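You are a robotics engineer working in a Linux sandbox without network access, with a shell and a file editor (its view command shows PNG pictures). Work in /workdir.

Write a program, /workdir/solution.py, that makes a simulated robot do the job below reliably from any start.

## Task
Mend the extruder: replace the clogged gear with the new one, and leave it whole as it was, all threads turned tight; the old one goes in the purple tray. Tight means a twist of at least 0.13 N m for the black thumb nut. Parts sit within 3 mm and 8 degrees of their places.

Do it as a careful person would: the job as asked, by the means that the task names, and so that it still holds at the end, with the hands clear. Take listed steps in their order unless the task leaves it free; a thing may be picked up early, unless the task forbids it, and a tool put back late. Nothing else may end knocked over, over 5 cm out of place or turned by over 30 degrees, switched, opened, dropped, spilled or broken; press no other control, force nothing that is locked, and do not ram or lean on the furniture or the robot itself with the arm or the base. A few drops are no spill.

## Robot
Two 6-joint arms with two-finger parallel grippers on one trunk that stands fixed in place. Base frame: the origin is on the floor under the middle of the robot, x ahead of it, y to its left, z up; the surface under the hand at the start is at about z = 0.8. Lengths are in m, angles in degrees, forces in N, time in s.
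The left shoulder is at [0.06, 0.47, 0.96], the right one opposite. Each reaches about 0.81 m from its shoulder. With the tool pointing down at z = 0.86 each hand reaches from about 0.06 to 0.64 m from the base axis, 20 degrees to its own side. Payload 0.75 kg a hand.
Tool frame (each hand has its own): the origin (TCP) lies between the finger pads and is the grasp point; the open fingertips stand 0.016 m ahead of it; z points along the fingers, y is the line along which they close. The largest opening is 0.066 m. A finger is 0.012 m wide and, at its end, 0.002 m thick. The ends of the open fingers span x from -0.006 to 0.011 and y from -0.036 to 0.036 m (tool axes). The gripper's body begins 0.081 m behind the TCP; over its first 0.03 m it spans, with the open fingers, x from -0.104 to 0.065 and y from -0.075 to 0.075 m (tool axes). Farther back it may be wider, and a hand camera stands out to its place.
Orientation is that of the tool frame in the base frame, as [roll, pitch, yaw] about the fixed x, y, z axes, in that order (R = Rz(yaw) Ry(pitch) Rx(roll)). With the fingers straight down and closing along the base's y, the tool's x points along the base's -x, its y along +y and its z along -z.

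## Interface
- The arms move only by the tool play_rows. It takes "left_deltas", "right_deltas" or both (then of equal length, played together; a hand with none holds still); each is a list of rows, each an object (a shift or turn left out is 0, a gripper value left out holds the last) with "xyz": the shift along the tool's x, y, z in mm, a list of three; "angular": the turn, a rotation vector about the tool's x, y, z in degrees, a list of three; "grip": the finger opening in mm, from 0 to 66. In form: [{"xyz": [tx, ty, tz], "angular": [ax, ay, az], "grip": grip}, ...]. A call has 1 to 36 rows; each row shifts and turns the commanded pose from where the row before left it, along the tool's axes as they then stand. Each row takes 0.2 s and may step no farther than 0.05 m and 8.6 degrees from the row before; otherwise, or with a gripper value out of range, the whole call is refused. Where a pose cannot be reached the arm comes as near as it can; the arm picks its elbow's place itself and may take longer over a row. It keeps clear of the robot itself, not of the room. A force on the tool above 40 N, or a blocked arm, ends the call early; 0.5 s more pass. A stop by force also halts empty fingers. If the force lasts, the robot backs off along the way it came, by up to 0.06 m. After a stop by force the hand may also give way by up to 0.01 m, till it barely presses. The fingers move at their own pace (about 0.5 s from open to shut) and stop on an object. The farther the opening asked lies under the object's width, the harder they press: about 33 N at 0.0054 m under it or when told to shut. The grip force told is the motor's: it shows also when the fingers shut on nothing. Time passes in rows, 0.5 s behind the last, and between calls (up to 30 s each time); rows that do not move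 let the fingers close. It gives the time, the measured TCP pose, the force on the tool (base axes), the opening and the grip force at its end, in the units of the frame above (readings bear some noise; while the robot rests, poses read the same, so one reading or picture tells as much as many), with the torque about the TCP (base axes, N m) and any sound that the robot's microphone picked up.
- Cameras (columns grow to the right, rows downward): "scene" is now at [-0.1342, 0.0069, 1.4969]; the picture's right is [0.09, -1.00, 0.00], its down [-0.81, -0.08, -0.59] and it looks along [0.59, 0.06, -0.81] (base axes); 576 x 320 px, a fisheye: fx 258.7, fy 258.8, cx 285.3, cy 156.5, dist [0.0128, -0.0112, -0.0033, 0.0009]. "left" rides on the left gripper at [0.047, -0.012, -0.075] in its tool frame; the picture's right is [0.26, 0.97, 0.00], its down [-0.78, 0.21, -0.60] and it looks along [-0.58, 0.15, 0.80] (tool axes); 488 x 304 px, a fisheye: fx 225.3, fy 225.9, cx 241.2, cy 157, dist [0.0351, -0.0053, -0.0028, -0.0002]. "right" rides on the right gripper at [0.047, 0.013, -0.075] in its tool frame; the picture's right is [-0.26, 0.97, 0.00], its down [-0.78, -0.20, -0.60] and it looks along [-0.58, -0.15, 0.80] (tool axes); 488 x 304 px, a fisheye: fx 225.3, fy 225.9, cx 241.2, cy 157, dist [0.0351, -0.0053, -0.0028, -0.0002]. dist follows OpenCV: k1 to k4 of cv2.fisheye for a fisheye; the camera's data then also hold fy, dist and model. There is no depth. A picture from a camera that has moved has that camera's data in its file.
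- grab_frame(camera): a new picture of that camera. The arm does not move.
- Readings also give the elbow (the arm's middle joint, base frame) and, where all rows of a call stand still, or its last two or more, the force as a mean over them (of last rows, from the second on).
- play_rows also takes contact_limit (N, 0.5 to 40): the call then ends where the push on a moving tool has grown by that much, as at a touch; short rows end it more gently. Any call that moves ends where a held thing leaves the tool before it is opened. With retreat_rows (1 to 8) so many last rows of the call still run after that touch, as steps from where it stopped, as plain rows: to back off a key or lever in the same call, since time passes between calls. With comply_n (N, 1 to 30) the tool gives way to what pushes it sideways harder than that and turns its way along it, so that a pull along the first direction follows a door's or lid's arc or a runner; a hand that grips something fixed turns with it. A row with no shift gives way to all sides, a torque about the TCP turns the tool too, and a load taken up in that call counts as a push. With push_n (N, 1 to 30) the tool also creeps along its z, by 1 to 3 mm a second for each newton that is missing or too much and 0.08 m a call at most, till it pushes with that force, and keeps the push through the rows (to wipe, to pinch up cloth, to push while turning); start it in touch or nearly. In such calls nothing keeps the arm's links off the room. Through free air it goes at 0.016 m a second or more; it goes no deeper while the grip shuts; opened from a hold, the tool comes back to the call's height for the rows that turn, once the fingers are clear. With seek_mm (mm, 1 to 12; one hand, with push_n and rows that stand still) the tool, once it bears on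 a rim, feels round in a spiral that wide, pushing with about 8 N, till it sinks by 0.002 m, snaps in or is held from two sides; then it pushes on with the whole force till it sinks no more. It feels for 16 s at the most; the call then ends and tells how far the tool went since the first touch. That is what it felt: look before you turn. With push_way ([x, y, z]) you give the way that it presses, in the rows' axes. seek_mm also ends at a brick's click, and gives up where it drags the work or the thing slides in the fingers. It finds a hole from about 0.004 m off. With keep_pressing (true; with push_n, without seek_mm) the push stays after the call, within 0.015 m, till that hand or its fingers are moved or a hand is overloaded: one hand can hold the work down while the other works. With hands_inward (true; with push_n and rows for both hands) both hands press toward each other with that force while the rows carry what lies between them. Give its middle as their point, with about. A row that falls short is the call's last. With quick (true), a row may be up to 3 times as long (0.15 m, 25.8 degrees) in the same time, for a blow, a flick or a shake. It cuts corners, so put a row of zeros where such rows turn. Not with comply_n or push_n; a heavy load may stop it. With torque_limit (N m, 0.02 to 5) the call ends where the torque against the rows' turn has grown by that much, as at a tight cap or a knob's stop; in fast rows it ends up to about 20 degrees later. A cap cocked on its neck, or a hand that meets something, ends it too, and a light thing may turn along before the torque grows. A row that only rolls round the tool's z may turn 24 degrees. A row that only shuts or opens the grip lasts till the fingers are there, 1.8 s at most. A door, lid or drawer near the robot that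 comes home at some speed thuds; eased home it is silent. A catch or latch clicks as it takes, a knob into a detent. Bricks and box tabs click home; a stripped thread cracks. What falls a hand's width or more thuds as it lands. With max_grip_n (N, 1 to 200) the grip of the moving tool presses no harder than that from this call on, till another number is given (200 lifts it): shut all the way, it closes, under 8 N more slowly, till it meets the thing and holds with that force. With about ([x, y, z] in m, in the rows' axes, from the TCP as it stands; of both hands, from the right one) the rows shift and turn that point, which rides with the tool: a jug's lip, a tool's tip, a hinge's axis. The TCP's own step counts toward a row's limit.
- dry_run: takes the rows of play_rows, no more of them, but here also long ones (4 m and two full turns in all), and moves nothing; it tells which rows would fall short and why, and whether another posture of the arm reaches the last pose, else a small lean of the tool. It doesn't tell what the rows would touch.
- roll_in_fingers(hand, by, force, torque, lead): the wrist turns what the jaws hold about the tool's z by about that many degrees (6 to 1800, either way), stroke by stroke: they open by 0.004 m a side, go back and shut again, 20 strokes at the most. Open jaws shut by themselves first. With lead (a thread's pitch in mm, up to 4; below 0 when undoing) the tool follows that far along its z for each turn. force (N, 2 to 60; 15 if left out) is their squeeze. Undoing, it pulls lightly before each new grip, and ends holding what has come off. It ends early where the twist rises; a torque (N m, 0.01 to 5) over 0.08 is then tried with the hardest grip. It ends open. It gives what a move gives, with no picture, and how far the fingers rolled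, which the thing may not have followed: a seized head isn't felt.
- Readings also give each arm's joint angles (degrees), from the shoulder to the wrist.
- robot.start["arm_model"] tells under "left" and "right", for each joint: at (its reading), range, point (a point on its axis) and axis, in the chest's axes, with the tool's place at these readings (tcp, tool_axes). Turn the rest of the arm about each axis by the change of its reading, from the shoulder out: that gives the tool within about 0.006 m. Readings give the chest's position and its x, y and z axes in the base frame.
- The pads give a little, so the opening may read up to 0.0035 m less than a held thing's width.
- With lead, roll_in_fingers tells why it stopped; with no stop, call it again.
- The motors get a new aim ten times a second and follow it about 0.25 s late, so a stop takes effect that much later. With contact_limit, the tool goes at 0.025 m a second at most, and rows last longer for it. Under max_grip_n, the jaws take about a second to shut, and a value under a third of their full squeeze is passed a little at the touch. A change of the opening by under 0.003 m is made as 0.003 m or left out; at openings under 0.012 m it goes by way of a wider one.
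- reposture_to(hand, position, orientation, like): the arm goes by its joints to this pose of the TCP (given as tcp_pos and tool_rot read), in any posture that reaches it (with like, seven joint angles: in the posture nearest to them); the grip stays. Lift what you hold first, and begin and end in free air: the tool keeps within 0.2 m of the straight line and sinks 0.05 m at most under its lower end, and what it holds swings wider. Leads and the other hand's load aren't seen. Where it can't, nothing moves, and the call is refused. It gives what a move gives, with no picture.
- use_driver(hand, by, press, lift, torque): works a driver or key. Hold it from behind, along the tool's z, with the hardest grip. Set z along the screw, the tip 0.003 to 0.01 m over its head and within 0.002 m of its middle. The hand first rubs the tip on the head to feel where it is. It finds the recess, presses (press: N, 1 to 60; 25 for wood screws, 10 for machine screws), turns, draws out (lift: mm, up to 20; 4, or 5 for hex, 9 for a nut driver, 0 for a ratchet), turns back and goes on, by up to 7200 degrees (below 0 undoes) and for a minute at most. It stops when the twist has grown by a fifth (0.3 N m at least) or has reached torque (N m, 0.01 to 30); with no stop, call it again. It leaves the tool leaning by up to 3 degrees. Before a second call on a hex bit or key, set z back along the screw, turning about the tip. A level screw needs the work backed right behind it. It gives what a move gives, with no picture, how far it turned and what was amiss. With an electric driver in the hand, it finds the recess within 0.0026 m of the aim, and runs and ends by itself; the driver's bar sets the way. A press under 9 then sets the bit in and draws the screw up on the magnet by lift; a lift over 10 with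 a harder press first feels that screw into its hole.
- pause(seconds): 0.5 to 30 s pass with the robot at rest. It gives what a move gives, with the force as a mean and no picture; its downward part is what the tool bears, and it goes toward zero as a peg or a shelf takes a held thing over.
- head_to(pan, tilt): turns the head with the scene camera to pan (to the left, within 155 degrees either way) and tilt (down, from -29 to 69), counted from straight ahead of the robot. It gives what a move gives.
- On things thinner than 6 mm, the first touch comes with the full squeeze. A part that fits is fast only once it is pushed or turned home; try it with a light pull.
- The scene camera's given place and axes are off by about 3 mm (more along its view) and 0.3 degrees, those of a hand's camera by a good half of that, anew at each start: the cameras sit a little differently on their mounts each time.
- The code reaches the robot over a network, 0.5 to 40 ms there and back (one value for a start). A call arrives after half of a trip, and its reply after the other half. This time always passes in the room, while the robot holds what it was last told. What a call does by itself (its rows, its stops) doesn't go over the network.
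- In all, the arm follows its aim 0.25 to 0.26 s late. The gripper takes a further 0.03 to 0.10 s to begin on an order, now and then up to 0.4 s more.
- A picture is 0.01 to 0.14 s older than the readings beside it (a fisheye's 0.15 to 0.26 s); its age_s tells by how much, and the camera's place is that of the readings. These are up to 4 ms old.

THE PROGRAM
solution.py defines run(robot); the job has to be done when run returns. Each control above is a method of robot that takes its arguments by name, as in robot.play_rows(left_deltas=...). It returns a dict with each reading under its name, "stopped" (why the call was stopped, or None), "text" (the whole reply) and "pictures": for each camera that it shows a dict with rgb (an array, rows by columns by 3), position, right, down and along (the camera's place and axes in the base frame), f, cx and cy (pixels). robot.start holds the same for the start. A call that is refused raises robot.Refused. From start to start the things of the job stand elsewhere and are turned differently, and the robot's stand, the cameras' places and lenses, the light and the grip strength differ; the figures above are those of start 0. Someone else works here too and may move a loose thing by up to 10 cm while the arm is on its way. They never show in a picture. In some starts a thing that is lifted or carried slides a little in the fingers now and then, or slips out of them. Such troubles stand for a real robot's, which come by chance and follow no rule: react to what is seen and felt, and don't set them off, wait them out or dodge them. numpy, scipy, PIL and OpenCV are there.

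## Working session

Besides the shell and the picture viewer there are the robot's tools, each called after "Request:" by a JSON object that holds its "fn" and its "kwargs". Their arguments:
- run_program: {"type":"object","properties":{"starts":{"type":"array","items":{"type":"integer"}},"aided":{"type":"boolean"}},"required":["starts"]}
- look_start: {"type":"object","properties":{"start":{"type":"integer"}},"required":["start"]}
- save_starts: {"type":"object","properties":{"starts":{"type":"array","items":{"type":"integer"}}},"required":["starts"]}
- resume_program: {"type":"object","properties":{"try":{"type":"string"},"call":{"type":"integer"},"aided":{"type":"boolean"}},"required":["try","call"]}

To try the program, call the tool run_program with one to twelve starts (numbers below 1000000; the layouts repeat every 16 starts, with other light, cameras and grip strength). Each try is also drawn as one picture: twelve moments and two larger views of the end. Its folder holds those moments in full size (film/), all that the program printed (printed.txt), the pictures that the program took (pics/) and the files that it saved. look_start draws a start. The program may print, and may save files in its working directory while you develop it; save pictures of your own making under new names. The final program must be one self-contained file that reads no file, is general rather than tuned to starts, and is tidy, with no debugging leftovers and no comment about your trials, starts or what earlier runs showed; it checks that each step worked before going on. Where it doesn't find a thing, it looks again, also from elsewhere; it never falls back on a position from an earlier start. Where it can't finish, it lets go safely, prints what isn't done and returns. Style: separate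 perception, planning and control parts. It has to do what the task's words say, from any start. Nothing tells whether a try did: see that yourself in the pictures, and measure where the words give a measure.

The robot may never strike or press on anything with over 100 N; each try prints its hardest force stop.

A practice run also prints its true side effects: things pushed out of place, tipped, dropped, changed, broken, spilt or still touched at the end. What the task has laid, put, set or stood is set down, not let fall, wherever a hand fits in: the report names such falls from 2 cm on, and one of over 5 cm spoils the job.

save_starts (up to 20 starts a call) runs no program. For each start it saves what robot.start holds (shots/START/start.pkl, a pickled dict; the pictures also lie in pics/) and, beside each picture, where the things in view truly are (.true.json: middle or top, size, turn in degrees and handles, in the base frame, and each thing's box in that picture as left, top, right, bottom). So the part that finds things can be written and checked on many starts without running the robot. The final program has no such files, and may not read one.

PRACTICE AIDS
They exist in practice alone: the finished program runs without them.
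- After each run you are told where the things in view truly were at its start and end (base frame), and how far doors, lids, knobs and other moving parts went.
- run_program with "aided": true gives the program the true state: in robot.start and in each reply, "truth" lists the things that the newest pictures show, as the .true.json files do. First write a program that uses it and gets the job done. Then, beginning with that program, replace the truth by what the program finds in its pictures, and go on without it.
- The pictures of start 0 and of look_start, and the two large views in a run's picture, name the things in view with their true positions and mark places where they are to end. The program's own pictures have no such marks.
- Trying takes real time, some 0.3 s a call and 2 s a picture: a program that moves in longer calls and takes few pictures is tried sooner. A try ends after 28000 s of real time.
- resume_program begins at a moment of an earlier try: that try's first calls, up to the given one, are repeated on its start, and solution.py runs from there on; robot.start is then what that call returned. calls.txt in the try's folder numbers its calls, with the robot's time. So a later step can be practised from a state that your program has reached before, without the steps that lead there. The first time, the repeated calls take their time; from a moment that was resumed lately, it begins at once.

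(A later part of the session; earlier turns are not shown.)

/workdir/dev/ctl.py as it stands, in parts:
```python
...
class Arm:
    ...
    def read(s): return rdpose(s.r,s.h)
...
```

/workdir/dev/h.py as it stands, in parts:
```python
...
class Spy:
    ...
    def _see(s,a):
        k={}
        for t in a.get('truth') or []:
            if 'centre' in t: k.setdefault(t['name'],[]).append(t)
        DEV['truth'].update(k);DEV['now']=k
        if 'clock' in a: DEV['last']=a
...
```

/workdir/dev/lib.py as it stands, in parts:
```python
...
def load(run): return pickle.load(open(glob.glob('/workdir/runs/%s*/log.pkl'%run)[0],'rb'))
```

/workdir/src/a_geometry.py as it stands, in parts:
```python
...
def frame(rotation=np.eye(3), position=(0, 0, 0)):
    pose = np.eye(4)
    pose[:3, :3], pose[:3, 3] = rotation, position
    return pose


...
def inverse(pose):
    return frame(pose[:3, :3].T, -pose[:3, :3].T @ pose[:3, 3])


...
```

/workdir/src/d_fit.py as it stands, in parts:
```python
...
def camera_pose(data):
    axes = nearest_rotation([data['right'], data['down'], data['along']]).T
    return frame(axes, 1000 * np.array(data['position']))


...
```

```bash
cd /workdir && cat src/d_fit.py src/g_arm.py
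```

```text
# ---------------------------------------------------------------- perception: pictures

class Picture:
    """A fisheye picture with the pose of its camera and the bodies that ride in front of it."""

    def __init__(self, data, pose=None, riders=()):
        self.rgb = np.asarray(data['rgb']).astype(np.float32)
        self.height, self.width = self.rgb.shape[:2]
        self.focus = np.array([data['f'], data['fy']])
        self.centre = np.array([data['cx'], data['cy']])
        self.lens = np.array(data['dist'])
        self.pose = camera_pose(data) if pose is None else pose
        self.riders = list(riders)
        self.log = np.log(cv2.GaussianBlur(self.rgb, (0, 0), .6) + 8)

    def bend(self, angle):
        return angle * np.polyval([*self.lens[::-1], 1], angle ** 2)

    def project(self, points):
        seen = apply(inverse(self.pose), points)
        off = np.maximum(norm(seen[..., :2]), 1e-9)
        return seen[..., :2] * (self.bend(np.arctan2(off, seen[..., 2])) / off)[..., None] * self.focus + self.centre

    def rays(self, pixels):
        flat = (np.asarray(pixels, float) - self.centre) / self.focus
        bent = angle = np.maximum(norm(flat), 1e-9)
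        for _ in range(5):
            angle = angle * bent / self.bend(angle)
        rays = np.concatenate([flat * (np.sin(angle) / bent)[..., None], np.cos(angle)[..., None]], -1)
        return rays @ self.pose[:3, :3].T

    def on_level(self, pixels, z):
        rays, eye = self.rays(pixels), self.pose[:3, 3]
        return eye + rays * ((z - eye[2]) / np.minimum(rays[..., 2], -1e-3))[..., None]

    def holds(self, pixels, margin=5):
        inside = (pixels > margin) & (pixels < [self.width - margin, self.height - margin])
        return inside.all(-1) & (norm(pixels - self.centre) < .49 * self.width - margin)

    @staticmethod
    def sample(image, pixels):
        pixels = pixels.astype(np.float32)
        return cv2.remap(image, pixels[..., 0], pixels[..., 1], cv2.INTER_LINEAR, borderMode=cv2.BORDER_REPLICATE)

    def cast(self, bodies, rays):
        """Distance to the first solid along each ray, and its number (the last number: none)."""
        reach = []
        for solids, pose in bodies:
            eye, turned = apply(inverse(pose), self.pose[:3, 3]), rays @ pose[:3, :3]
            reach += [solid.hit(eye, turned) for solid in solids]
        reach = np.array(reach + [np.full(len(rays), 1e9)])
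        return reach.min(0), reach.argmin(0)


def camera_pose(data):
    axes = nearest_rotation([data['right'], data['down'], data['along']]).T
    return frame(axes, 1000 * np.array(data['position']))


class Outline:
    """Points on the visible edges of a body, with the change of colour expected across each."""

    def __init__(self, picture, solids, pose, others=(), spacing=2.5):
        bodies = [(solids, pose), *others, *picture.riders]
        every = [solid for group, _ in bodies for solid in group]
        eye = apply(inverse(pose), picture.pose[:3, 3])
        pieces = [s.edges(eye, spacing * norm(s.middle - eye) / picture.focus[0]) for s in solids if s.sharp]
        points, ways = (np.vstack(piece) for piece in zip(*pieces))
        sight = apply(pose, points) - picture.pose[:3, 3]
        seen = picture.cast(bodies, unit(sight))[0] > norm(sight) - .3
        points, ways = points[seen], ways[seen]
        pixels = picture.project(apply(pose, points))
        normals = unit(picture.project(apply(pose, points + .01 * ways)) - pixels)[:, ::-1] * [-1, 1]
        beside = np.vstack([pixels + step * normals for step in (-2.2, -.4, .4, 2.2)])
        found = picture.cast(bodies, picture.rays(beside))[1].reshape(4, -1)
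        shades = np.log(np.array([solid.colour for solid in every] + [WOOD]) + 8.)[found]
        change = shades[2] - shades[1]
        clean = (shades[0] == shades[1]).all(1) & (shades[2] == shades[3]).all(1)
        own = (found[1] < len(solids)) | (found[2] < len(solids))
        keep = clean & own & (norm(change) > .45) & picture.holds(pixels)
        if picture.riders and len(points):
            ring = np.vstack([pixels + 3 * heading(angle) for angle in (0, 90, 180, 270)])
            covered = picture.cast(picture.riders, picture.rays(ring))[0] < 1e8
            keep &= ~covered.reshape(4, -1).any(0)
        self.points, self.pixels, self.normals, self.change = points[keep], pixels[keep], normals[keep], change[keep]
        self.picture = picture

    def __len__(self):
        return len(self.points)

    def contrast(self, pixels, gap=1.2):
        """The share of the expected change that shows across each of its pixels (one row a point)."""
        step, log = gap * self.normals[:, None], self.picture.log
        change = Picture.sample(log, pixels + step) - Picture.sample(log, pixels - step)
        return (change * self.change[:, None]).sum(-1) / (self.change ** 2).sum(-1)[:, None]

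    def best_slide(self, radius):
        """The slide in the picture that lays the most points on fitting edges, and their share."""
        steps = np.arange(-radius, radius + .1, 1.5)
        slides = np.stack(np.meshgrid(steps, steps), -1).reshape(-1, 2)
        score = np.clip(self.contrast(self.pixels[:, None] + slides, 1.6) / .45, -.3, 1).mean(0)
        return slides[score.argmax()], score.max()

    def measure(self, radius):
        """How far along its normal each point's edge lies, and how clear that edge is."""
        steps = np.arange(-radius, radius + .01, .5)
        contrast = self.contrast(self.pixels[:, None] + steps[:, None] * self.normals[:, None])
        best = (np.minimum(contrast, 1.2) * (1 - .3 * (steps / radius) ** 2)).argmax(1)
        offset, clear = steps[best], np.clip((contrast[np.arange(len(self)), best] - .1) / .25, 0, 1)
        across = np.linspace(-2.2, 2.2, 12)
        for _ in range(2):
            line = self.pixels[:, None] + (offset[:, None] + across)[..., None] * self.normals[:, None]
            colours = Picture.sample(self.picture.rgb, line)
            jump = colours[:, -1] - colours[:, 0]
            share = ((colours - colours[:, :1]) * jump[:, None]).sum(-1) / ((jump ** 2).sum(-1)[:, None] + 1)
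            offset = offset + np.clip(4.4 * (.5 - np.clip(share, 0, 1).mean(1)), -.7, .7)
        return offset, clear


def slide_onto(picture, solids, pose, radius, yaws=(0,), others=()):
    """The pose, moved within the level it stands on and turned by one of the yaws, that suits the picture best."""
    best, best_score = pose, -1
    for yaw in yaws:
        turned = pose @ spin(yaw)
        outline = Outline(picture, solids, turned, others, 3.5)
        if len(outline) >= 8:
            slide, score = outline.best_slide(radius)
            if score > best_score:
                middle = apply(turned, outline.points.mean(0))
                was, now = picture.project(middle) + [(0, 0), slide]
                way = picture.rays(now) - picture.rays(was)
                best, best_score = shift(*way * norm(middle - picture.pose[:3, 3])) @ turned, score
    return best, best_score


def fit(picture, solids, pose, doubt, radii=(5, 3, 2, 1.5), others=(), prior=None):
    """Draws a body's pose onto the edges in the picture.

    The doubt (three shifts and three turns in the body's axes) says how far it may be from the prior.
    Gives the pose and the share of its outline that was found.
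    """
    prior = pose if prior is None else prior
    pivot = shift(*np.mean([solid.middle for solid in solids if solid.sharp], 0))
    stiffness = np.diag(1 / np.array(doubt, float) ** 2)
    share = 0.

    def moved(base, step):
        return base @ pivot @ frame(turn(step[3:]), step[:3]) @ inverse(pivot)

    for radius in radii:
        outline = Outline(picture, solids, pose, others)
        if len(outline) < 8:
            return pose, 0.
        offset, clear = outline.measure(radius)

        def misses(trial):
            return ((picture.project(apply(trial, outline.points)) - outline.pixels) * outline.normals).sum(1) - offset

        start = misses(pose)
        slopes = np.array([(misses(moved(pose, .01 * axis)) - start) / .01 for axis in np.eye(6)]).T
        away = difference(inverse(prior @ pivot) @ pose @ pivot, np.eye(4))
        step = np.zeros(6)
        for scale in radius * np.array([1, .5, .3, .25, .25]):
            weight = clear / (1 + ((start + slopes @ step) / scale) ** 2) ** 2 / (.25 * radius + .3) ** 2
            step = -np.linalg.solve(slopes.T @ (weight[:, None] * slopes) + stiffness,
                                    slopes.T @ (weight * start) + stiffness @ away)
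        pose = moved(pose, step)
        share = np.mean(clear * (abs(start + slopes @ step) < .9))
    return pose, share


# ---------------------------------------------------------------- control: the arms

class Trouble(Exception):
    """A step did not work out."""


class Chain:
    """The kinematics of one arm."""

    def __init__(self, start, side):
        model = start['arm_model'][side]
        self.joints = [i for i, axis in enumerate(model['axis']) if np.any(axis)]
        chest = frame(nearest_rotation(start['chest axes']).T, 1000 * np.array(start['chest position']))
        self.home = np.array(model['at'], float)[self.joints]
        self.limits = np.array(model['range'], float)[self.joints].T
        self.axes = unit(np.array(model['axis'], float)[self.joints]) @ chest[:3, :3].T
        self.points = apply(chest, 1000 * np.array(model['point'])[self.joints])
        self.tool = chest @ frame(nearest_rotation(model['tool_axes']).T, 1000 * np.array(model['tcp']))
        self.shoulder = self.points[1]

    def forward(self, angles):
        """The tool's pose and how it changes with each joint."""
        pose, axes, points = np.eye(4), [], []
        for axis, point, angle in zip(self.axes, self.points, angles - self.home):
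            axes.append(pose[:3, :3] @ axis)
            points.append(apply(pose, point))
            rotation = turn(axis * angle)
            pose = pose @ frame(rotation, point - rotation @ point)
        pose = pose @ self.tool
        return pose, np.hstack([np.radians(np.cross(axes, pose[:3, 3] - points)), axes]).T

    def solve(self, pose, angles):
        """The joint angles for a pose, next to the given ones; None where there are none."""
        for _ in range(60):
            now, slopes = self.forward(angles)
            miss = difference(pose, now)
            if abs(miss).max() < 1e-3:
                return angles
            step = np.linalg.solve(slopes.T @ slopes + 1e-4 * np.eye(6), slopes.T @ miss)
            angles = angles + step / max(1, abs(step).max() / 20)
        return None

    def solve_rolled(self, pose, angles, roll):
        """The same for the pose's place and z axis, with the last joint at the given angle."""
        now = self.forward(angles)[0]
        found = self.solve(frame(swing(now[:3, 2], pose[:3, 2]) @ now[:3, :3], pose[:3, 3]), angles)
        return None if found is None else np.r_[found[:5], roll]

    def allows(self, angles):
        return angles is not None and angles[2] > LEAST_ELBOW and \
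            bool(((angles > self.limits[0] + 3) & (angles < self.limits[1] - 3)).all())


LEAST_ELBOW = 20.
GAINS = np.array([55, 265, 227, 15, 37, 10.4])                           # N m for each radian of lag
LAG = np.array([[-.28, -1.1, -.35, -.2, -.4, -.35], [.28, .4, .6, .2, 0, .35]])   # going down, going up


class Arm:
    """One arm, steered by its joints so that the lag which friction leaves in each can be made up for."""

    def __init__(self, robot, side):
        self.robot, self.side = robot, side
        self.chain = Chain(robot.start, side)
        self.lag = LAG.copy()
        self.take(robot.start)
        self.aim, self.aim_angles = self.pose, self.angles
        self.mount = inverse(self.pose) @ camera_pose(robot.start['pictures'][side])
        self.mount_error = np.zeros(3)

    def take(self, reading):
        """Keeps a reading, with the joint angles made finer by the tool's pose."""
        side = self.side
        self.pose = frame(Rotation.from_euler('xyz', reading[side + '_tool_rot'], degrees=True).as_matrix(),
                          1000 * np.array(reading[side + '_tcp_pos']))
        angles = np.array(reading[side + '_joint angles'], float)[self.chain.joints]
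        pose, slopes = self.chain.forward(angles)
        weight = np.array([.6, .6, .6, 1, 1, 1])
        self.angles = angles + np.linalg.lstsq(np.vstack([weight[:, None] * slopes, np.eye(6)]),
                                               np.r_[weight * difference(self.pose, pose), np.zeros(6)], rcond=None)[0]
        self.opening = 1000 * reading[side + '_width']
        self.force = np.array(reading[side + '_contact_force'])
        self.torque = np.array(reading[side + '_ft_torque'])
        self.stopped = reading.get('stopped')

    def play(self, rows, **options):
        """Plays rows and keeps track of the aim; says whether they all ran."""
        for first in range(0, len(rows), 36):
            reply = self.robot.play_rows(**{self.side + '_deltas': rows[first:first + 36]}, **options)
            self.take(reply)
            if self.stopped or 'commanded pose is now the measured' in reply['text']:
                self.aim, self.aim_angles = self.pose, self.angles
                return False
        return True

    def steer(self, path, still=2, **options):
        """Aims the joints at one set of angles after the other."""
        rows = []
        for angles in path:
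            goal = self.chain.forward(angles)[0]
            step = difference(inverse(self.aim) @ goal, np.eye(4))
            count = int(max(norm(step[:3]) / 48, norm(step[3:]) / 8.4)) + 1
            for i in range(count):
                rows.append({'xyz': (turn(-step[3:] * i / count) @ step[:3] / count).tolist(),
                             'angular': (step[3:] / count).tolist()})
            self.aim, self.aim_angles = goal, angles
        return self.play(rows + [{}] * still, **options)

    def follow(self, path, free=True, still=2, **options):
        """Takes the joints along a path, each led by its lag; in free air the lags are learned anew."""
        begin = last = self.angles
        ways, led = np.zeros(6), []
        for angles in path:
            moves = abs(angles - last) > .03
            ways, last = np.where(moves, np.sign(angles - last), ways), np.where(moves, angles, last)
            led.append(angles + np.where(ways > 0, self.lag[1], np.where(ways < 0, self.lag[0], self.lag.mean(0))))
        done = self.steer(led, still, **options)
        if done and free and still >= 2:
            for joint in np.flatnonzero(ways):
                way, row = ways[joint], int(ways[joint] > 0)
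                change = (self.aim_angles - self.angles)[joint] - self.lag[row, joint]
                if (self.angles - begin)[joint] * way > .1 or change * way > 0:
                    self.lag[row, joint] += .6 * change
            self.lag = np.clip(self.lag, LAG - 1, LAG + 1)
        return done

    def angles_for(self, pose, roll=None):
        """Joint angles for a pose, or for its place and z axis at the given roll; None out of reach."""
        angles = self.chain.solve_rolled(pose, self.angles, roll or 0.)
        if angles is not None and roll is None:
            angles[5] = wrap(-yaw_of(inverse(self.chain.forward(angles)[0]) @ pose))
        return angles if self.chain.allows(angles) else None

    def move(self, pose, roll=None, step=25., free=True, still=2, **options):
        """Takes the TCP straight to a pose; a long roll is made first, on the spot."""
        goal = self.angles_for(pose, roll)
        if goal is None:
            raise Trouble('a place is out of the %s arm\'s reach' % self.side)
        if abs(goal[5] - self.angles[5]) > 40:
            self.roll(goal[5] - self.angles[5], still=0)
        begin, angles = self.pose, self.angles
        way, lean = pose[:3, 3] - begin[:3, 3], turn_vector(swing(begin[:3, 2], pose[:3, 2]))
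        count = int(max(norm(way) / step, norm(lean) / 6, abs(goal[5] - angles[5]) / 6)) + 1
        path = []
        for share, last in zip(np.arange(1, count + 1) / count, np.linspace(angles[5], goal[5], count + 1)[1:]):
            angles = self.chain.solve_rolled(frame(turn(lean * share) @ begin[:3, :3], begin[:3, 3] + way * share),
                                             angles, last)
            if angles is None:
                raise Trouble('a way is out of the %s arm\'s reach' % self.side)
            path.append(angles)
        return self.follow(path, free, still, **options)

    def settle(self, pose, roll=None, within=.6, tries=4, **options):
        """Moves until the readings agree with the pose."""
        for _ in range(tries):
            done = self.move(pose, roll, **options)
            miss = self.pose[:3, 3] - pose[:3, 3]
            if not done or norm(miss[:2]) < within and abs(miss[2]) < 2 * within:
                break
        return done

    def roll(self, angle, pace=23.9, still=2, **options):
        """Turns the last joint alone; with the tool down, positive is anticlockwise from above."""
        count = int(abs(angle) / pace) + 1
        self.aim, self.aim_angles = self.aim @ spin(-angle), self.aim_angles + np.eye(6)[5] * angle
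        return self.play([{'angular': [0, 0, -angle / count]}] * count + [{}] * still, **options)

    def press(self, force, still=1):
        """Bears down with about this force from where the arm stands, and with none sideways."""
        load = self.chain.forward(self.angles)[1][2] * -force * 180 / np.pi / 1000
        return self.steer([self.angles + self.lag.mean(0) + np.degrees(load / GAINS)], still)

    def grip(self, opening, **options):
        return self.play([{'grip': opening}], **options)

    def picture(self):
        """A new picture, placed in the frame of this arm's readings, and the tool's pose with it."""
        data = self.robot.grab_frame(camera=self.side)['pictures'][self.side]
        tool = camera_pose(data) @ inverse(self.mount)
        picture = Picture(data, tool @ shift(*-self.mount_error) @ self.mount, [(finger_solids(self.opening), tool)])
        picture.tool = tool
        return picture

    def calibrate(self):
        """Finds how the camera sits on its mount, from where the fingers show."""
        picture = self.picture()
        picture.riders = []
        pose, share = fit(picture, finger_solids(self.opening, -30), picture.tool, (2.5, 2.5, 2.5, .01, .01, .01),
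                          (10, 6, 4, 2, 2))
        if share > .4:
            self.mount_error = self.mount_error + (inverse(picture.tool) @ pose)[:3, 3]
```

```bash
cd /workdir && cat dev/h.py dev/e11.py dev/mk.sh dev/lib.py dev/show.py
```

```text
# ---- dev harness
import pickle,os,time
np.set_printoptions(suppress=True,linewidth=200,precision=1)
LOG=[];DEV=dict(calls=0,truth={},last=None)
class Spy:
    def __init__(s,r): s._r=r;s.start=r.start;s.Refused=r.Refused;s._see(r.start)
    def _see(s,a):
        k={}
        for t in a.get('truth') or []:
            if 'centre' in t: k.setdefault(t['name'],[]).append(t)
        DEV['truth'].update(k);DEV['now']=k
        if 'clock' in a: DEV['last']=a
    def __getattr__(s,n):
        f=getattr(s._r,n)
        def g(**kw):
            a=f(**kw);DEV['calls']+=1;s._see(a)
            ex=[l for l in a.get('text','').split('\n') if 'sound' in l.lower() or 'heard' in l.lower()]
            if a.get('stopped') or ex: print('   !!',DEV['calls'],a.get('stopped'),ex)
            return a
        return g
def brief(*names):
    out=[]
    for n,ts in DEV['now'].items():
        if any(k in n for k in names or ('gear','nut','extruder')):
            for t in ts: out.append('%s%s y%d t%d'%(n.split()[0][:3]+n.split()[-1][:3],tuple(int(round(v*1000)) for v in np.array(t['centre'])-[0,0,.8]),t['yaw'],t['tilt']))
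    return ' '.join(out).replace(', ',',')
def say(*a): print('[%d %.0f]'%(DEV['calls'],DEV['last']['clock']),*a)
_picture=Arm.picture
def _pic(s,tag=''):
    p=_picture(s);p.n=len(LOG)
    LOG.append(dict(tag=tag,side=s.side,rgb=p.rgb.astype(np.uint8),f=p.focus,c=p.centre,lens=p.lens,pose=p.pose,tool=p.tool,opening=s.opening,truth=DEV['now'],call=DEV['calls'],fits=[]));return p
Arm.picture=_pic
def dump(): pickle.dump(LOG,open('log.pkl','wb'))
def arm_state(a): return {k:getattr(a,k) for k in ('aim','aim_angles','lag','mount','mount_error')}
def keep(name,**state): pickle.dump(dict(call=DEV['calls'],**state),open('ck_%s.pkl'%name,'wb'));print('CHECKPOINT',name,DEV['calls'])
def restore(path): d=pickle.load(open('/workdir/runs/'+path,'rb'));DEV['calls']=d['call'];return d
def guarded(f):
    def run(robot):
        try: f(Spy(robot))
        finally: dump()
    return run
DOWN=frame(np.diag([-1.,1,-1]))
def seen(p,solids,T,doubt,others=(),radii=(5,3,2,1.5)):
    T,sh=fit(p,solids,T,doubt,radii,others);LOG[p.n]['fits'].append(Outline(p,solids,T,others).pixels);return T,sh
@guarded
def run(robot):
    old=pickle.load(open('/workdir/runs/016_start7/log.pkl','rb'))[-1];DEV['calls']=284
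    L=Arm(robot,'left');L.aim=old['cmd'].copy();L.aim[:3,3]*=1000;L.aim_angles=L.chain.solve(L.aim,L.angles)
    L.mount=inverse(L.pose)@camera_pose(old['pic'])
    M=old['M'].copy();M[:3,3]*=1000
    L.move(M@shift(0,0,125)@spin(45)@DOWN);L.calibrate();say('mount',L.mount_error,L.angles)
    inside=motor_solids()+gear_solids(SOOT,z=44);D=(5,5,5,2,2,4)
    M,sh=seen(L.picture('m'),inside,M,D,radii=(8,5,3,2,1.5));L.grip(26)
    L.settle(M@shift(0,0,88)@spin(45)@DOWN);M,sh=seen(L.picture('m2'),inside,M,D)
    L.settle(M@shift(0,0,73)@spin(45)@DOWN);M,sh=seen(L.picture('m3'),inside,M,D);say(sh,(inverse(M)@L.pose)[:3,3])
    L.grip(0);p=L.picture('gripped');M,sh=seen(p,inside,M,D);G=inverse(p.tool)@M@shift(z=44);say(sh,L.opening,G[:3,3],brief())
    gear=gear_solids(SOOT);bare=motor_solids()+shaft_solids()
    def look(tag):
        nonlocal M,G
        p=L.picture(tag)
        M,s1=seen(p,bare,M,D,[(gear,p.tool@G)]);g,s2=seen(p,gear,p.tool@G,(1,1,1,.5,.5,.01),[(bare,M)]);G=inverse(p.tool)@g
        rel=inverse(M)@g;say(tag,'%.2f %.2f'%(s1,s2),'G',G[:3,3],'rel',rel[:3,3],rel[:2,2]*57.3,'F',L.force,brief('clog','motor'));return rel
    def at(x,y,z): return M@shift(x,y,z)@inverse(G)
    for z in (50,58,66,85): L.move(at(0,0,z),free=z>62);look('up%d'%z)
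    keep('gear',L=arm_state(L),M=M,G=G)
    for dx,dy in ((0,0),(1,0),(0,1),(-1,0),(0,-1),(2,0),(0,-2)):
        for k in range(3):
            L.settle(at(dx,dy,65),within=.3,still=3);rel=look('hover')
            if norm(rel[:2,3]-[dx,dy])<.35: break
        for z in (62,59,56): L.move(at(dx,dy,z),free=False)
        look('down %g %g'%(dx,dy))
        L.move(shift(z=6)@L.pose,free=False);L.move(at(0,0,72),free=False);look('out')
#!/bin/sh
# mk.sh [experiment]: library + harness + experiment
cd /workdir; cat src/[a-g]_*.py dev/h.py dev/$1.py > solution.py; python3 -m py_compile solution.py
import sys,pickle,glob,time
sys.path.insert(0,'/workdir/dev')
for f in ('a_geometry','b_solids','c_models','d_fit'): exec(open('/workdir/src/%s.py'%f).read())
from plot import grid,plot
np.set_printoptions(suppress=True,precision=2,linewidth=180)
def tool(r,h): return frame(Rotation.from_euler('xyz',r[h+'_tool_rot'],degrees=True).as_matrix(),1000*np.array(r[h+'_tcp_pos']))
def mm(T): T=T.copy();T[:3,3]*=1000;return T
def overlay(pic,items,crop=(150,0,330,170),sc=2.8,tag='',gamma=.7):
    x0,y0,x1,y1=crop
    M=np.array([[sc,0,-sc*x0],[0,sc,-sc*y0]],float)
    im=cv2.warpAffine((255*(pic.rgb[:,:,::-1]/255)**gamma).astype(np.uint8),M,(int((x1-x0)*sc),int((y1-y0)*sc)),flags=cv2.INTER_CUBIC)
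    for px,c in zip(items,[(0,255,0),(255,100,0),(0,255,255),(255,0,255)]):
        for p in px@M[:,:2].T+M[:,2]: cv2.circle(im,tuple(np.round(p*16).astype(int)),14,c,-1,cv2.LINE_AA,4)
    cv2.putText(im,tag,(3,14),0,.5,(0,255,255));return im
def save(ims,n): cv2.imwrite('/workdir/dev/a.png',grid(ims,n))
def logged(l):
    p=Picture(dict(rgb=l['rgb'],f=l['f'][0],fy=l['f'][1],cx=l['c'][0],cy=l['c'][1],dist=l['lens']),l['pose'],[(finger_solids(l['opening']),l['tool'])]);p.tool=l['tool'];return p
def load(run): return pickle.load(open(glob.glob('/workdir/runs/%s*/log.pkl'%run)[0],'rb'))
import sys
exec(open('/workdir/dev/lib.py').read())
L=load(sys.argv[1]);idx=eval('np.arange(len(L))[%s]'%sys.argv[2])
x0,y0,x1,y1,sc,n=eval(sys.argv[3]) if len(sys.argv)>3 else (140,10,340,190,1.9,4)
save([overlay(logged(L[i]),L[i]['fits'][-3:] if len(sys.argv)<5 else [],(x0,y0,x1,y1),sc,'%d %s'%(i,L[i]['tag'])) for i in idx],n)
```

Request:
{"fn": "resume_program", "kwargs": {"try": "016_start7", "call": 284, "aided": true}}

```text
start 7: the program crashed; ended at 350 s after 0 calls; force stops 0; side effects: none; picture: runs/017_start7/film.png
truly, at the start (base frame, m): extruder motor middle [0.354, 0.109, 0.839], turned -31.0 degrees; new gear middle [0.233, -0.148, 0.81], turned -144.0 degrees; extruder cover middle [0.358, 0.116, 0.869], turned -31.0 degrees; black thumb nut middle [0.337, 0.111, 0.88], turned -31.0 degrees; black thumb nut middle [0.38, 0.122, 0.88], turned -31.0 degrees; worn tray top [0.343, -0.149, 0.804], turned 158.0 degrees; purple tray middle [0.343, -0.149, 0.811], turned 158.0 degrees; sanding block middle [0.54, -0.1, 0.815], turned -75.0 degrees; grey printed cover middle [0.525, 0.06, 0.815], turned -90.0 degrees; hex key middle [0.62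, 0.04, 0.802], turned -85.0 degrees; purple misprint middle [0.56, 0.2, 0.818], turned -90.0 degrees; green misprint middle [0.58, 0.145, 0.817], turned -90.0 degrees; scrap mill crank middle [0.68, 0.363, 0.935], turned to 0.0 degrees (shut 0.0, open 360.0); orange printed mount middle [0.69, 0.03, 0.81], turned -90.0 degrees; steel parts dish middle [0.72, -0.08, 0.821], turned -90.0 degrees; kitchen scale middle [0.65, -0.28, 0.809], turned -90.0 degrees
truly, at the end (base frame, m): extruder motor middle [0.356, 0.122, 0.839], turned -9.0 degrees; new gear middle [0.233, -0.148, 0.81], turned -144.0 degrees; extruder cover middle [0.432, 0.211, 0.804], turned -10.0 degrees; black thumb nut middle [0.382, 0.223, 0.806], turned 122.0 degrees; black thumb nut middle [0.331, 0.224, 0.806], turned 5.0 degrees; clogged gear middle [0.357, 0.13, 0.854], turned -15.0 degrees; worn tray top [0.343, -0.149, 0.804], turned 158.0 degrees; grey printed cover middle [0.525, 0.06, 0.815], turned -90.0 degrees; purple tray middle [0.343, -0.149, 0.811], turned 158.0 degrees; hex key middle [0.62, 0.04, 0.802], turned -85.0 degrees; sanding block middle [0.54, -0.1, 0.815], turned -75.0 degrees; kitchen scale tare button middle [0.564, -0.335, 0.819], slid to -0.0 (shut 0.0, open 0.002); orange printed mount middle [0.69, 0.03, 0.81], turned -90.0 degrees; brass insert of the blue mount middle [0.71, 0.12, 0.824], slid to 0.0 (shut 0.0, open 0.01); blue printed mount middle [0.71, 0.12, 0.81], turned -90.0 degrees; scrap mill crank middle [0.68, 0.363, 0.935], turned to 0.0 degrees (shut 0.0, open 360.0)
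truly, parts that move: scrap mill crank turns from 0 (shut) to 360 (open) degrees: 0 at the start, 0 to 0 on the way, 0 at the end; kitchen scale tare button slides from 0 (shut) to 2 (open) mm: -0 at the start, -0 to -0 on the way, -0 at the end; brass insert of the blue mount slides from 0 (shut) to 10 (open) mm: 0 at the start, 0 to 0 on the way, 0 at the end; scrap mill drawer slides from 0 (shut) to 85 (open) mm: 0 at the start, 0 to 0 on the way, 0 at the end
Traceback (most recent call last):
  File "solution.py", line 617, in run
    try: f(Spy(robot))
         ~^^^^^^^^^^^^
  File "solution.py", line 626, in run
    L=Arm(robot,'left');L.aim=old['cmd'].copy();L.aim[:3,3]*=1000;L.aim_angles=L.chain.solve(L.aim,L.angles)
  File "solution.py", line 453, in __init__
    self.mount = inverse(self.pose) @ camera_pose(robot.start['pictures'][side])
                                                  ~~~~~~~~~~~~~~~~~~~~~~~^^^^^^
KeyError: 'left'
```

```bash
cd /workdir && python3 - <<'E'
s=open('dev/h.py').read()
s=s.replace("def __init__(s,r): s._r=r;s.start=r.start;s.Refused=r.Refused;s._see(r.start)",
"""def __init__(s,r):
        s._r=r;s.start=r.start;s.Refused=r.Refused;s._see(r.start)
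        if 'arm_model' not in s.start or len(s.start.get('pictures') or {})<3:
            base=pickle.load(open('/workdir/shots/0/start.pkl','rb'));s.start=dict(s.start);s.start['pictures']=dict(s.start.get('pictures') or {})
            s.start.setdefault('arm_model',base['arm_model'])
            for h in ('left','right'):
                T=lambda q:frame(Rotation.from_euler('xyz',q[h+'_tool_rot'],degrees=True).as_matrix(),1000*np.array(q[h+'_tcp_pos']))
                c=T(s.start)@inverse(T(base))@camera_pose(base['pictures'][h])
                s.start['pictures'].setdefault(h,dict(position=c[:3,3]/1000,right=c[:3,0],down=c[:3,1],along=c[:3,2]))""")
open('dev/h.py','w').write(s)
E
dev/mk.sh e11; tail -3 runs/016_start7/calls.txt | cut -c1-200
```

```text
283 348.9 s play_rows
284 350.0 s play_rows
285 350.1 s grab_frame
```

Request:
{"fn": "resume_program", "kwargs": {"try": "016_start7", "call": 284, "aided": true}}

```text
start 7: the program ran to its end; ended at 509 s after 164 calls; force stops 0; side effects: drive wheel old is still touched; picture: runs/018_start7/film.png
truly, at the start (base frame, m): extruder motor middle [0.354, 0.109, 0.839], turned -31.0 degrees; new gear middle [0.233, -0.148, 0.81], turned -144.0 degrees; extruder cover middle [0.358, 0.116, 0.869], turned -31.0 degrees; black thumb nut middle [0.337, 0.111, 0.88], turned -31.0 degrees; black thumb nut middle [0.38, 0.122, 0.88], turned -31.0 degrees; worn tray top [0.343, -0.149, 0.804], turned 158.0 degrees; purple tray middle [0.343, -0.149, 0.811], turned 158.0 degrees; sanding block middle [0.54, -0.1, 0.815], turned -75.0 degrees; grey printed cover middle [0.525, 0.06, 0.815], turned -90.0 degrees; hex key middle [0.62, 0.04, 0.802], turned -85.0 degrees; purple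 misprint middle [0.56, 0.2, 0.818], turned -90.0 degrees; green misprint middle [0.58, 0.145, 0.817], turned -90.0 degrees; scrap mill crank middle [0.68, 0.363, 0.935], turned to 0.0 degrees (shut 0.0, open 360.0); orange printed mount middle [0.69, 0.03, 0.81], turned -90.0 degrees; steel parts dish middle [0.72, -0.08, 0.821], turned -90.0 degrees; kitchen scale middle [0.65, -0.28, 0.809], turned -90.0 degrees
truly, at the end (base frame, m): extruder motor middle [0.353, 0.123, 0.839], turned -8.0 degrees; new gear middle [0.233, -0.148, 0.81], turned -144.0 degrees; extruder cover middle [0.432, 0.211, 0.804], turned -10.0 degrees; black thumb nut middle [0.331, 0.224, 0.806], turned 5.0 degrees; clogged gear middle [0.352, 0.131, 0.883], turned -13.0 degrees; worn tray top [0.343, -0.149, 0.804], turned 158.0 degrees; grey printed cover middle [0.525, 0.06, 0.815], turned -90.0 degrees; purple tray middle [0.343, -0.149, 0.811], turned 158.0 degrees; hex key middle [0.62, 0.04, 0.802], turned -85.0 degrees; sanding block middle [0.54, -0.1, 0.815], turned -75.0 degrees; kitchen scale tare button middle [0.564, -0.335, 0.819], slid to -0.0 (shut 0.0, open 0.002); brass insert of the orange mount middle [0.69, 0.03, 0.824], slid to 0.0 (shut 0.0, open 0.01); orange printed mount middle [0.69, 0.03, 0.81], turned -90.0 degrees; brass insert of the blue mount middle [0.71, 0.12, 0.824], slid to 0.0 (shut 0.0, open 0.01); blue printed mount middle [0.71, 0.12, 0.81], turned -90.0 degrees; kitchen scale middle [0.65, -0.28, 0.809], turned -90.0 degrees
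truly, parts that move: scrap mill crank turns from 0 (shut) to 360 (open) degrees: 0 at the start, 0 to 0 on the way, 0 at the end; kitchen scale tare button slides from 0 (shut) to 2 (open) mm: -0 at the start, -0 to -0 on the way, -0 at the end; brass insert of the blue mount slides from 0 (shut) to 10 (open) mm: 0 at the start, 0 to 0 on the way, 0 at the end; brass insert of the orange mount slides from 0 (shut) to 10 (open) mm: 0 at the start, 0 to 0 on the way, 0 at the end
rel [-1.6 -1.3 61.9] [-0.6  0.7] F [-0.3  1.4 12.5] extmot(353,123,39) y-8 t0 clogea(352,131,73) y-13 t1
[391 453] out 0.88 0.62 G [-1.7  0.1 30.4] rel [-1.4  0.1 70.5] [-0.3  0.7] F [-2.8  3.9 -1.4] extmot(353,123,39) y-8 t0 clogea(352,132,82) y-13 t0
[396 459] hover 0.90 0.61 G [-1.7  0.1 30.5] rel [-1.4 -1.9 65.5] [ 0.1 -0.5] F [ 1.9 -2.6 -1.3] extmot(353,123,39) y-8 t0 clogea(352,130,77) y-13 t1
[398 460] hover 0.94 0.61 G [-1.8  0.1 30.6] rel [-1.9 -1.6 64.7] [-0.5  0.2] F [ 3.4 -4.5 -0.6] extmot(353,123,39) y-8 t0 clogea(351,130,76) y-13 t1
[403 466] hover 0.90 0.59 G [-1.8  0.1 30.6] rel [-1.1 -1.9 65.8] [-0.1  0.2] F [ 2.9 -3.5 -1.2] extmot(353,123,39) y-8 t0 clogea(352,130,77) y-13 t0
[407 469] down 0 -1 0.89 0.62 G [-1.8  0.2 30.6] rel [-0.6 -2.2 61.7] [-0.7  0.1] F [-0.1  0.7 12.5] extmot(353,123,39) y-8 t0 clogea(353,129,73) y-13 t1
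[410 472] out 0.86 0.57 G [-1.8  0.1 30.6] rel [-1.6 -1.3 71.4] [-0.3  0.2] F [-0.4  0.4 -1.6] extmot(353,123,39) y-8 t0 clogea(352,130,83) y-13 t1
[414 476] hover 0.84 0.58 G [-1.8  0.1 30.6] rel [ 0.5 -0.8 65.1] [-0.2 -0.2] F [ 1.  -1.3 -0.5] extmot(353,123,39) y-8 t0 clogea(354,131,77) y-13 t1
[417 479] hover 0.86 0.52 G [-1.8  0.1 30.6] rel [ 0.3 -0.3 64.5] [-0.2  0. ] F [ 1.5 -2.5  0.1] extmot(353,123,39) y-8 t0 clogea(354,131,76) y-13 t0
[419 480] hover 0.85 0.54 G [-1.8  0.2 30.6] rel [ 0.6 -0.4 64.2] [0.  0.1] F [-3.   2.9  0.2] extmot(353,123,39) y-8 t0 clogea(354,131,76) y-13 t0
[423 484] down 2 0 0.89 0.68 G [-1.8  0.2 30.6] rel [ 0.6  0.2 57.3] [-0.2 -0.2] F [0.3 0.1 0.5] extmot(353,123,39) y-8 t0 clogea(354,131,68) y-13 t1
[426 486] out 0.83 0.60 G [-1.8  0.2 30.6] rel [-1.4 -0.4 70.4] [-0.1  0.3] F [-0.5 -1.1 -1.3] extmot(353,123,39) y-8 t0 clogea(352,131,82) y-13 t1
[431 492] hover 0.90 0.59 G [-1.9  0.2 30.6] rel [-2.5 -2.6 64.5] [-0.2  0.1] F [-1.4 -0.2  1.2] extmot(353,123,39) y-8 t0 clogea(350,129,76) y-13 t1
[436 498] hover 0.91 0.64 G [-1.8  0.2 30.6] rel [-2.8 -2.1 65.4] [-0.  -0.4] F [-2.1  1.8 -1.2] extmot(353,123,39) y-8 t0 clogea(350,130,77) y-13 t0
[441 503] hover 0.90 0.61 G [-1.8  0.2 30.6] rel [-0.5 -3.6 64.9] [-0.3 -0. ] F [0.9 0.  1. ] extmot(353,123,39) y-8 t0 clogea(352,128,76) y-13 t1
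[445 507] down 0 -2 0.92 0.58 G [-1.9  0.2 30.6] rel [ 0.3 -2.9 61.7] [-0.6 -0. ] F [ 0.5  2.  11.9] extmot(353,123,39) y-8 t0 clogea(353,128,73) y-13 t1
[448 509] out 0.87 0.64 G [-1.9  0.2 30.7] rel [-1.1 -0.3 70.7] [-0.   0.2] F [ 0.3  0.1 -2.3] extmot(353,123,39) y-8 t0 clogea(352,131,83) y-13 t1
```

```bash
cd /workdir && cut -c1-175 runs/018_start7/printed.txt | head -50; python3 dev/show.py 018 "[3,4,5,7,8,9,12,13]" "150,20,330,190,2.1,4"
```

```text
[287 354] mount [-0.3 -0.9 -0.2] [49.6 20.8 87.6 -0.6 70.5 76.1]
[299 365] 0.7906100929073465 [ 1.  -0.7 73.8]
[301 366] 0.8317100170528231 13.299999999999999 [-1.4  0.2 29.8] extmot(356,121,39) y-9 t0 newgea(233,-148,10) y-144 t0 extcov(432,211,4) y-10 t0 blanut(382,223,6) y122 t0 bla
[303 367] up50 0.86 0.62 G [-1.3  0.1 29.9] rel [-0.3  0.4 47.7] [ 0.1 -0.4] F [ 3.1 -3.1 -2.7] extmot(355,122,39) y-9 t0 clogea(356,131,58) y-14 t0
[305 368] up58 0.87 0.67 G [-1.2  0.  29.9] rel [-0.1 -0.2 57.2] [-0.3 -0. ] F [ 2.1 -0.5 -2.7] extmot(354,122,39) y-9 t0 clogea(355,131,68) y-14 t0
[307 370] up66 0.88 0.64 G [-1.3  0.1 30.1] rel [-2.   0.3 64.5] [-0.4  0.1] F [-0.1 -0.4 -2.2] extmot(354,122,39) y-9 t0 clogea(353,131,75) y-14 t1
[309 371] up85 0.83 0.71 G [-1.4 -0.2 30. ] rel [-1.9 -0.6 84.7] [-0.   0.2] F [ 0.2  0.2 -2.6] extmot(354,122,39) y-9 t0 clogea(352,129,97) y-15 t1
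CHECKPOINT gear 309
[312 374] hover 0.88 0.58 G [-1.3  0.  30.1] rel [-1.  -1.9 66.1] [-0.4  0.3] F [ 0.6 -1.7  1.7] extmot(354,122,39) y-9 t0 clogea(353,129,77) y-14 t0
[317 379] hover 0.91 0.60 G [-1.3  0.1 30.1] rel [ 0.5 -2.2 66.3] [-0.6  0.3] F [ 0.8 -1.8 -1.2] extmot(354,122,39) y-9 t0 clogea(355,128,77) y-14 t1
[321 383] hover 0.89 0.58 G [-1.4  0.1 30.2] rel [-1.4 -0.2 64.8] [-0.1  0.2] F [ 3.9 -4.1 -1.9] extmot(354,122,39) y-9 t0 clogea(353,131,76) y-14 t0
[325 387] down 0 0 0.91 0.58 G [-1.3  0.1 30.2] rel [-0.3 -1.3 62.1] [-0.7  0.1] F [-0.6  1.3 13.1] extmot(354,122,39) y-8 t0 clogea(354,129,73) y-14 t1
[328 389] out 0.87 0.64 G [-1.4  0.  30.2] rel [-2.1  0.3 70.3] [0.1 0. ] F [ 0.7 -0.8 -2.1] extmot(354,122,39) y-8 t0 clogea(353,131,81) y-14 t0
[333 395] hover 0.90 0.51 G [-1.4  0.1 30.2] rel [-0.2 -0.7 64.5] [-0.7 -0.3] F [-0.1 -0.4  0.9] extmot(354,122,39) y-8 t0 clogea(354,130,75) y-14 t0
[338 400] hover 0.88 0.54 G [-1.5  0.1 30.2] rel [-1.1 -0.8 65.1] [0.2 0.1] F [ 0.1 -0.3  0.2] extmot(354,122,39) y-8 t0 clogea(354,130,76) y-14 t0
[343 406] hover 0.87 0.54 G [-1.4  0.  30.2] rel [-0.3 -0.2 64.7] [-0.2  0.2] F [ 0.8 -1.1  1.4] extmot(354,122,39) y-8 t0 clogea(354,131,76) y-14 t0
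[347 410] down 1 0 0.88 0.65 G [-1.4  0.1 30.1] rel [ 0.2 -0.1 56.5] [-0.2 -0. ] F [0.4 0.1 1.2] extmot(354,122,39) y-8 t0 clogea(355,130,67) y-14 t0
[350 412] out 0.93 0.64 G [-1.4 -0.  30.1] rel [-2.2 -0.1 70.1] [-0.6 -0.1] F [ 0.4  0.2 -2.3] extmot(353,122,39) y-8 t0 clogea(352,131,81) y-14 t0
[355 417] hover 0.88 0.60 G [-1.4  0.1 30.1] rel [-0.8  0.3 65.5] [-0.1  0.3] F [-3.   2.1  0.1] extmot(353,122,39) y-8 t0 clogea(354,131,76) y-13 t0
[360 423] hover 0.87 0.56 G [-1.4  0.1 30.2] rel [-2.   1.8 64.7] [-0.2 -0.5] F [-1.5  0.  -0.8] extmot(353,122,39) y-8 t0 clogea(353,133,76) y-14 t0
[365 429] hover 0.85 0.58 G [-1.5  0.1 30.3] rel [-1.2  0.9 65. ] [0.2 0.1] F [ 1.1 -0.9 -0.8] extmot(353,122,39) y-8 t0 clogea(353,132,76) y-14 t0
[369 432] down 0 1 0.91 0.63 G [-1.5  0.1 30.2] rel [-0.3  0.3 56. ] [-0.1 -0.2] F [ 1.7 -1.7  1.8] extmot(353,122,39) y-8 t0 clogea(354,131,67) y-13 t0
[372 435] out 0.88 0.61 G [-1.6  0.  30.3] rel [-2.2 -0.3 70.4] [-0.2  0.1] F [ 1.2 -0.7 -2.6] extmot(353,123,39) y-8 t0 clogea(351,132,82) y-14 t0
[377 440] hover 0.87 0.58 G [-1.6  0.1 30.4] rel [-1.7 -0.3 66.4] [-0.4 -0.2] F [ 2.5 -3.2 -0.6] extmot(353,123,39) y-8 t0 clogea(352,132,78) y-14 t0
[382 446] hover 0.88 0.57 G [-1.7  0.1 30.5] rel [-1.8 -0.3 65.3] [-0.5 -0.2] F [ 1.9 -2.6 -1. ] extmot(353,123,39) y-8 t0 clogea(352,132,76) y-14 t1
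[384 447] hover 0.91 0.66 G [-1.7  0.2 30.5] rel [-2.9 -0.4 65.6] [-0.2 -0.3] F [-0.5  0.7  0.8] extmot(353,123,39) y-8 t0 clogea(351,132,76) y-13 t0
[388 451] down -1 0 0.95 0.62 G [-1.7  0.1 30.4] rel [-1.6 -1.3 61.9] [-0.6  0.7] F [-0.3  1.4 12.5] extmot(353,123,39) y-8 t0 clogea(352,131,73) y-13 t1
[391 453] out 0.88 0.62 G [-1.7  0.1 30.4] rel [-1.4  0.1 70.5] [-0.3  0.7] F [-2.8  3.9 -1.4] extmot(353,123,39) y-8 t0 clogea(352,132,82) y-13 t0
[396 459] hover 0.90 0.61 G [-1.7  0.1 30.5] rel [-1.4 -1.9 65.5] [ 0.1 -0.5] F [ 1.9 -2.6 -1.3] extmot(353,123,39) y-8 t0 clogea(352,130,77) y-13 t1
[398 460] hover 0.94 0.61 G [-1.8  0.1 30.6] rel [-1.9 -1.6 64.7] [-0.5  0.2] F [ 3.4 -4.5 -0.6] extmot(353,123,39) y-8 t0 clogea(351,130,76) y-13 t1
[403 466] hover 0.90 0.59 G [-1.8  0.1 30.6] rel [-1.1 -1.9 65.8] [-0.1  0.2] F [ 2.9 -3.5 -1.2] extmot(353,123,39) y-8 t0 clogea(352,130,77) y-13 t0
[407 469] down 0 -1 0.89 0.62 G [-1.8  0.2 30.6] rel [-0.6 -2.2 61.7] [-0.7  0.1] F [-0.1  0.7 12.5] extmot(353,123,39) y-8 t0 clogea(353,129,73) y-13 t1
[410 472] out 0.86 0.57 G [-1.8  0.1 30.6] rel [-1.6 -1.3 71.4] [-0.3  0.2] F [-0.4  0.4 -1.6] extmot(353,123,39) y-8 t0 clogea(352,130,83) y-13 t1
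[414 476] hover 0.84 0.58 G [-1.8  0.1 30.6] rel [ 0.5 -0.8 65.1] [-0.2 -0.2] F [ 1.  -1.3 -0.5] extmot(353,123,39) y-8 t0 clogea(354,131,77) y-13 t1
[417 479] hover 0.86 0.52 G [-1.8  0.1 30.6] rel [ 0.3 -0.3 64.5] [-0.2  0. ] F [ 1.5 -2.5  0.1] extmot(353,123,39) y-8 t0 clogea(354,131,76) y-13 t0
[419 480] hover 0.85 0.54 G [-1.8  0.2 30.6] rel [ 0.6 -0.4 64.2] [0.  0.1] F [-3.   2.9  0.2] extmot(353,123,39) y-8 t0 clogea(354,131,76) y-13 t0
[423 484] down 2 0 0.89 0.68 G [-1.8  0.2 30.6] rel [ 0.6  0.2 57.3] [-0.2 -0.2] F [0.3 0.1 0.5] extmot(353,123,39) y-8 t0 clogea(354,131,68) y-13 t1
[426 486] out 0.83 0.60 G [-1.8  0.2 30.6] rel [-1.4 -0.4 70.4] [-0.1  0.3] F [-0.5 -1.1 -1.3] extmot(353,123,39) y-8 t0 clogea(352,131,82) y-13 t1
[431 492] hover 0.90 0.59 G [-1.9  0.2 30.6] rel [-2.5 -2.6 64.5] [-0.2  0.1] F [-1.4 -0.2  1.2] extmot(353,123,39) y-8 t0 clogea(350,129,76) y-13 t1
[436 498] hover 0.91 0.64 G [-1.8  0.2 30.6] rel [-2.8 -2.1 65.4] [-0.  -0.4] F [-2.1  1.8 -1.2] extmot(353,123,39) y-8 t0 clogea(350,130,77) y-13 t0
[441 503] hover 0.90 0.61 G [-1.8  0.2 30.6] rel [-0.5 -3.6 64.9] [-0.3 -0. ] F [0.9 0.  1. ] extmot(353,123,39) y-8 t0 clogea(352,128,76) y-13 t1
[445 507] down 0 -2 0.92 0.58 G [-1.9  0.2 30.6] rel [ 0.3 -2.9 61.7] [-0.6 -0. ] F [ 0.5  2.  11.9] extmot(353,123,39) y-8 t0 clogea(353,128,73) y-13 t1
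[448 509] out 0.87 0.64 G [-1.9  0.2 30.7] rel [-1.1 -0.3 70.7] [-0.   0.2] F [ 0.3  0.1 -2.3] extmot(353,123,39) y-8 t0 clogea(352,131,83) y-13 t1
```

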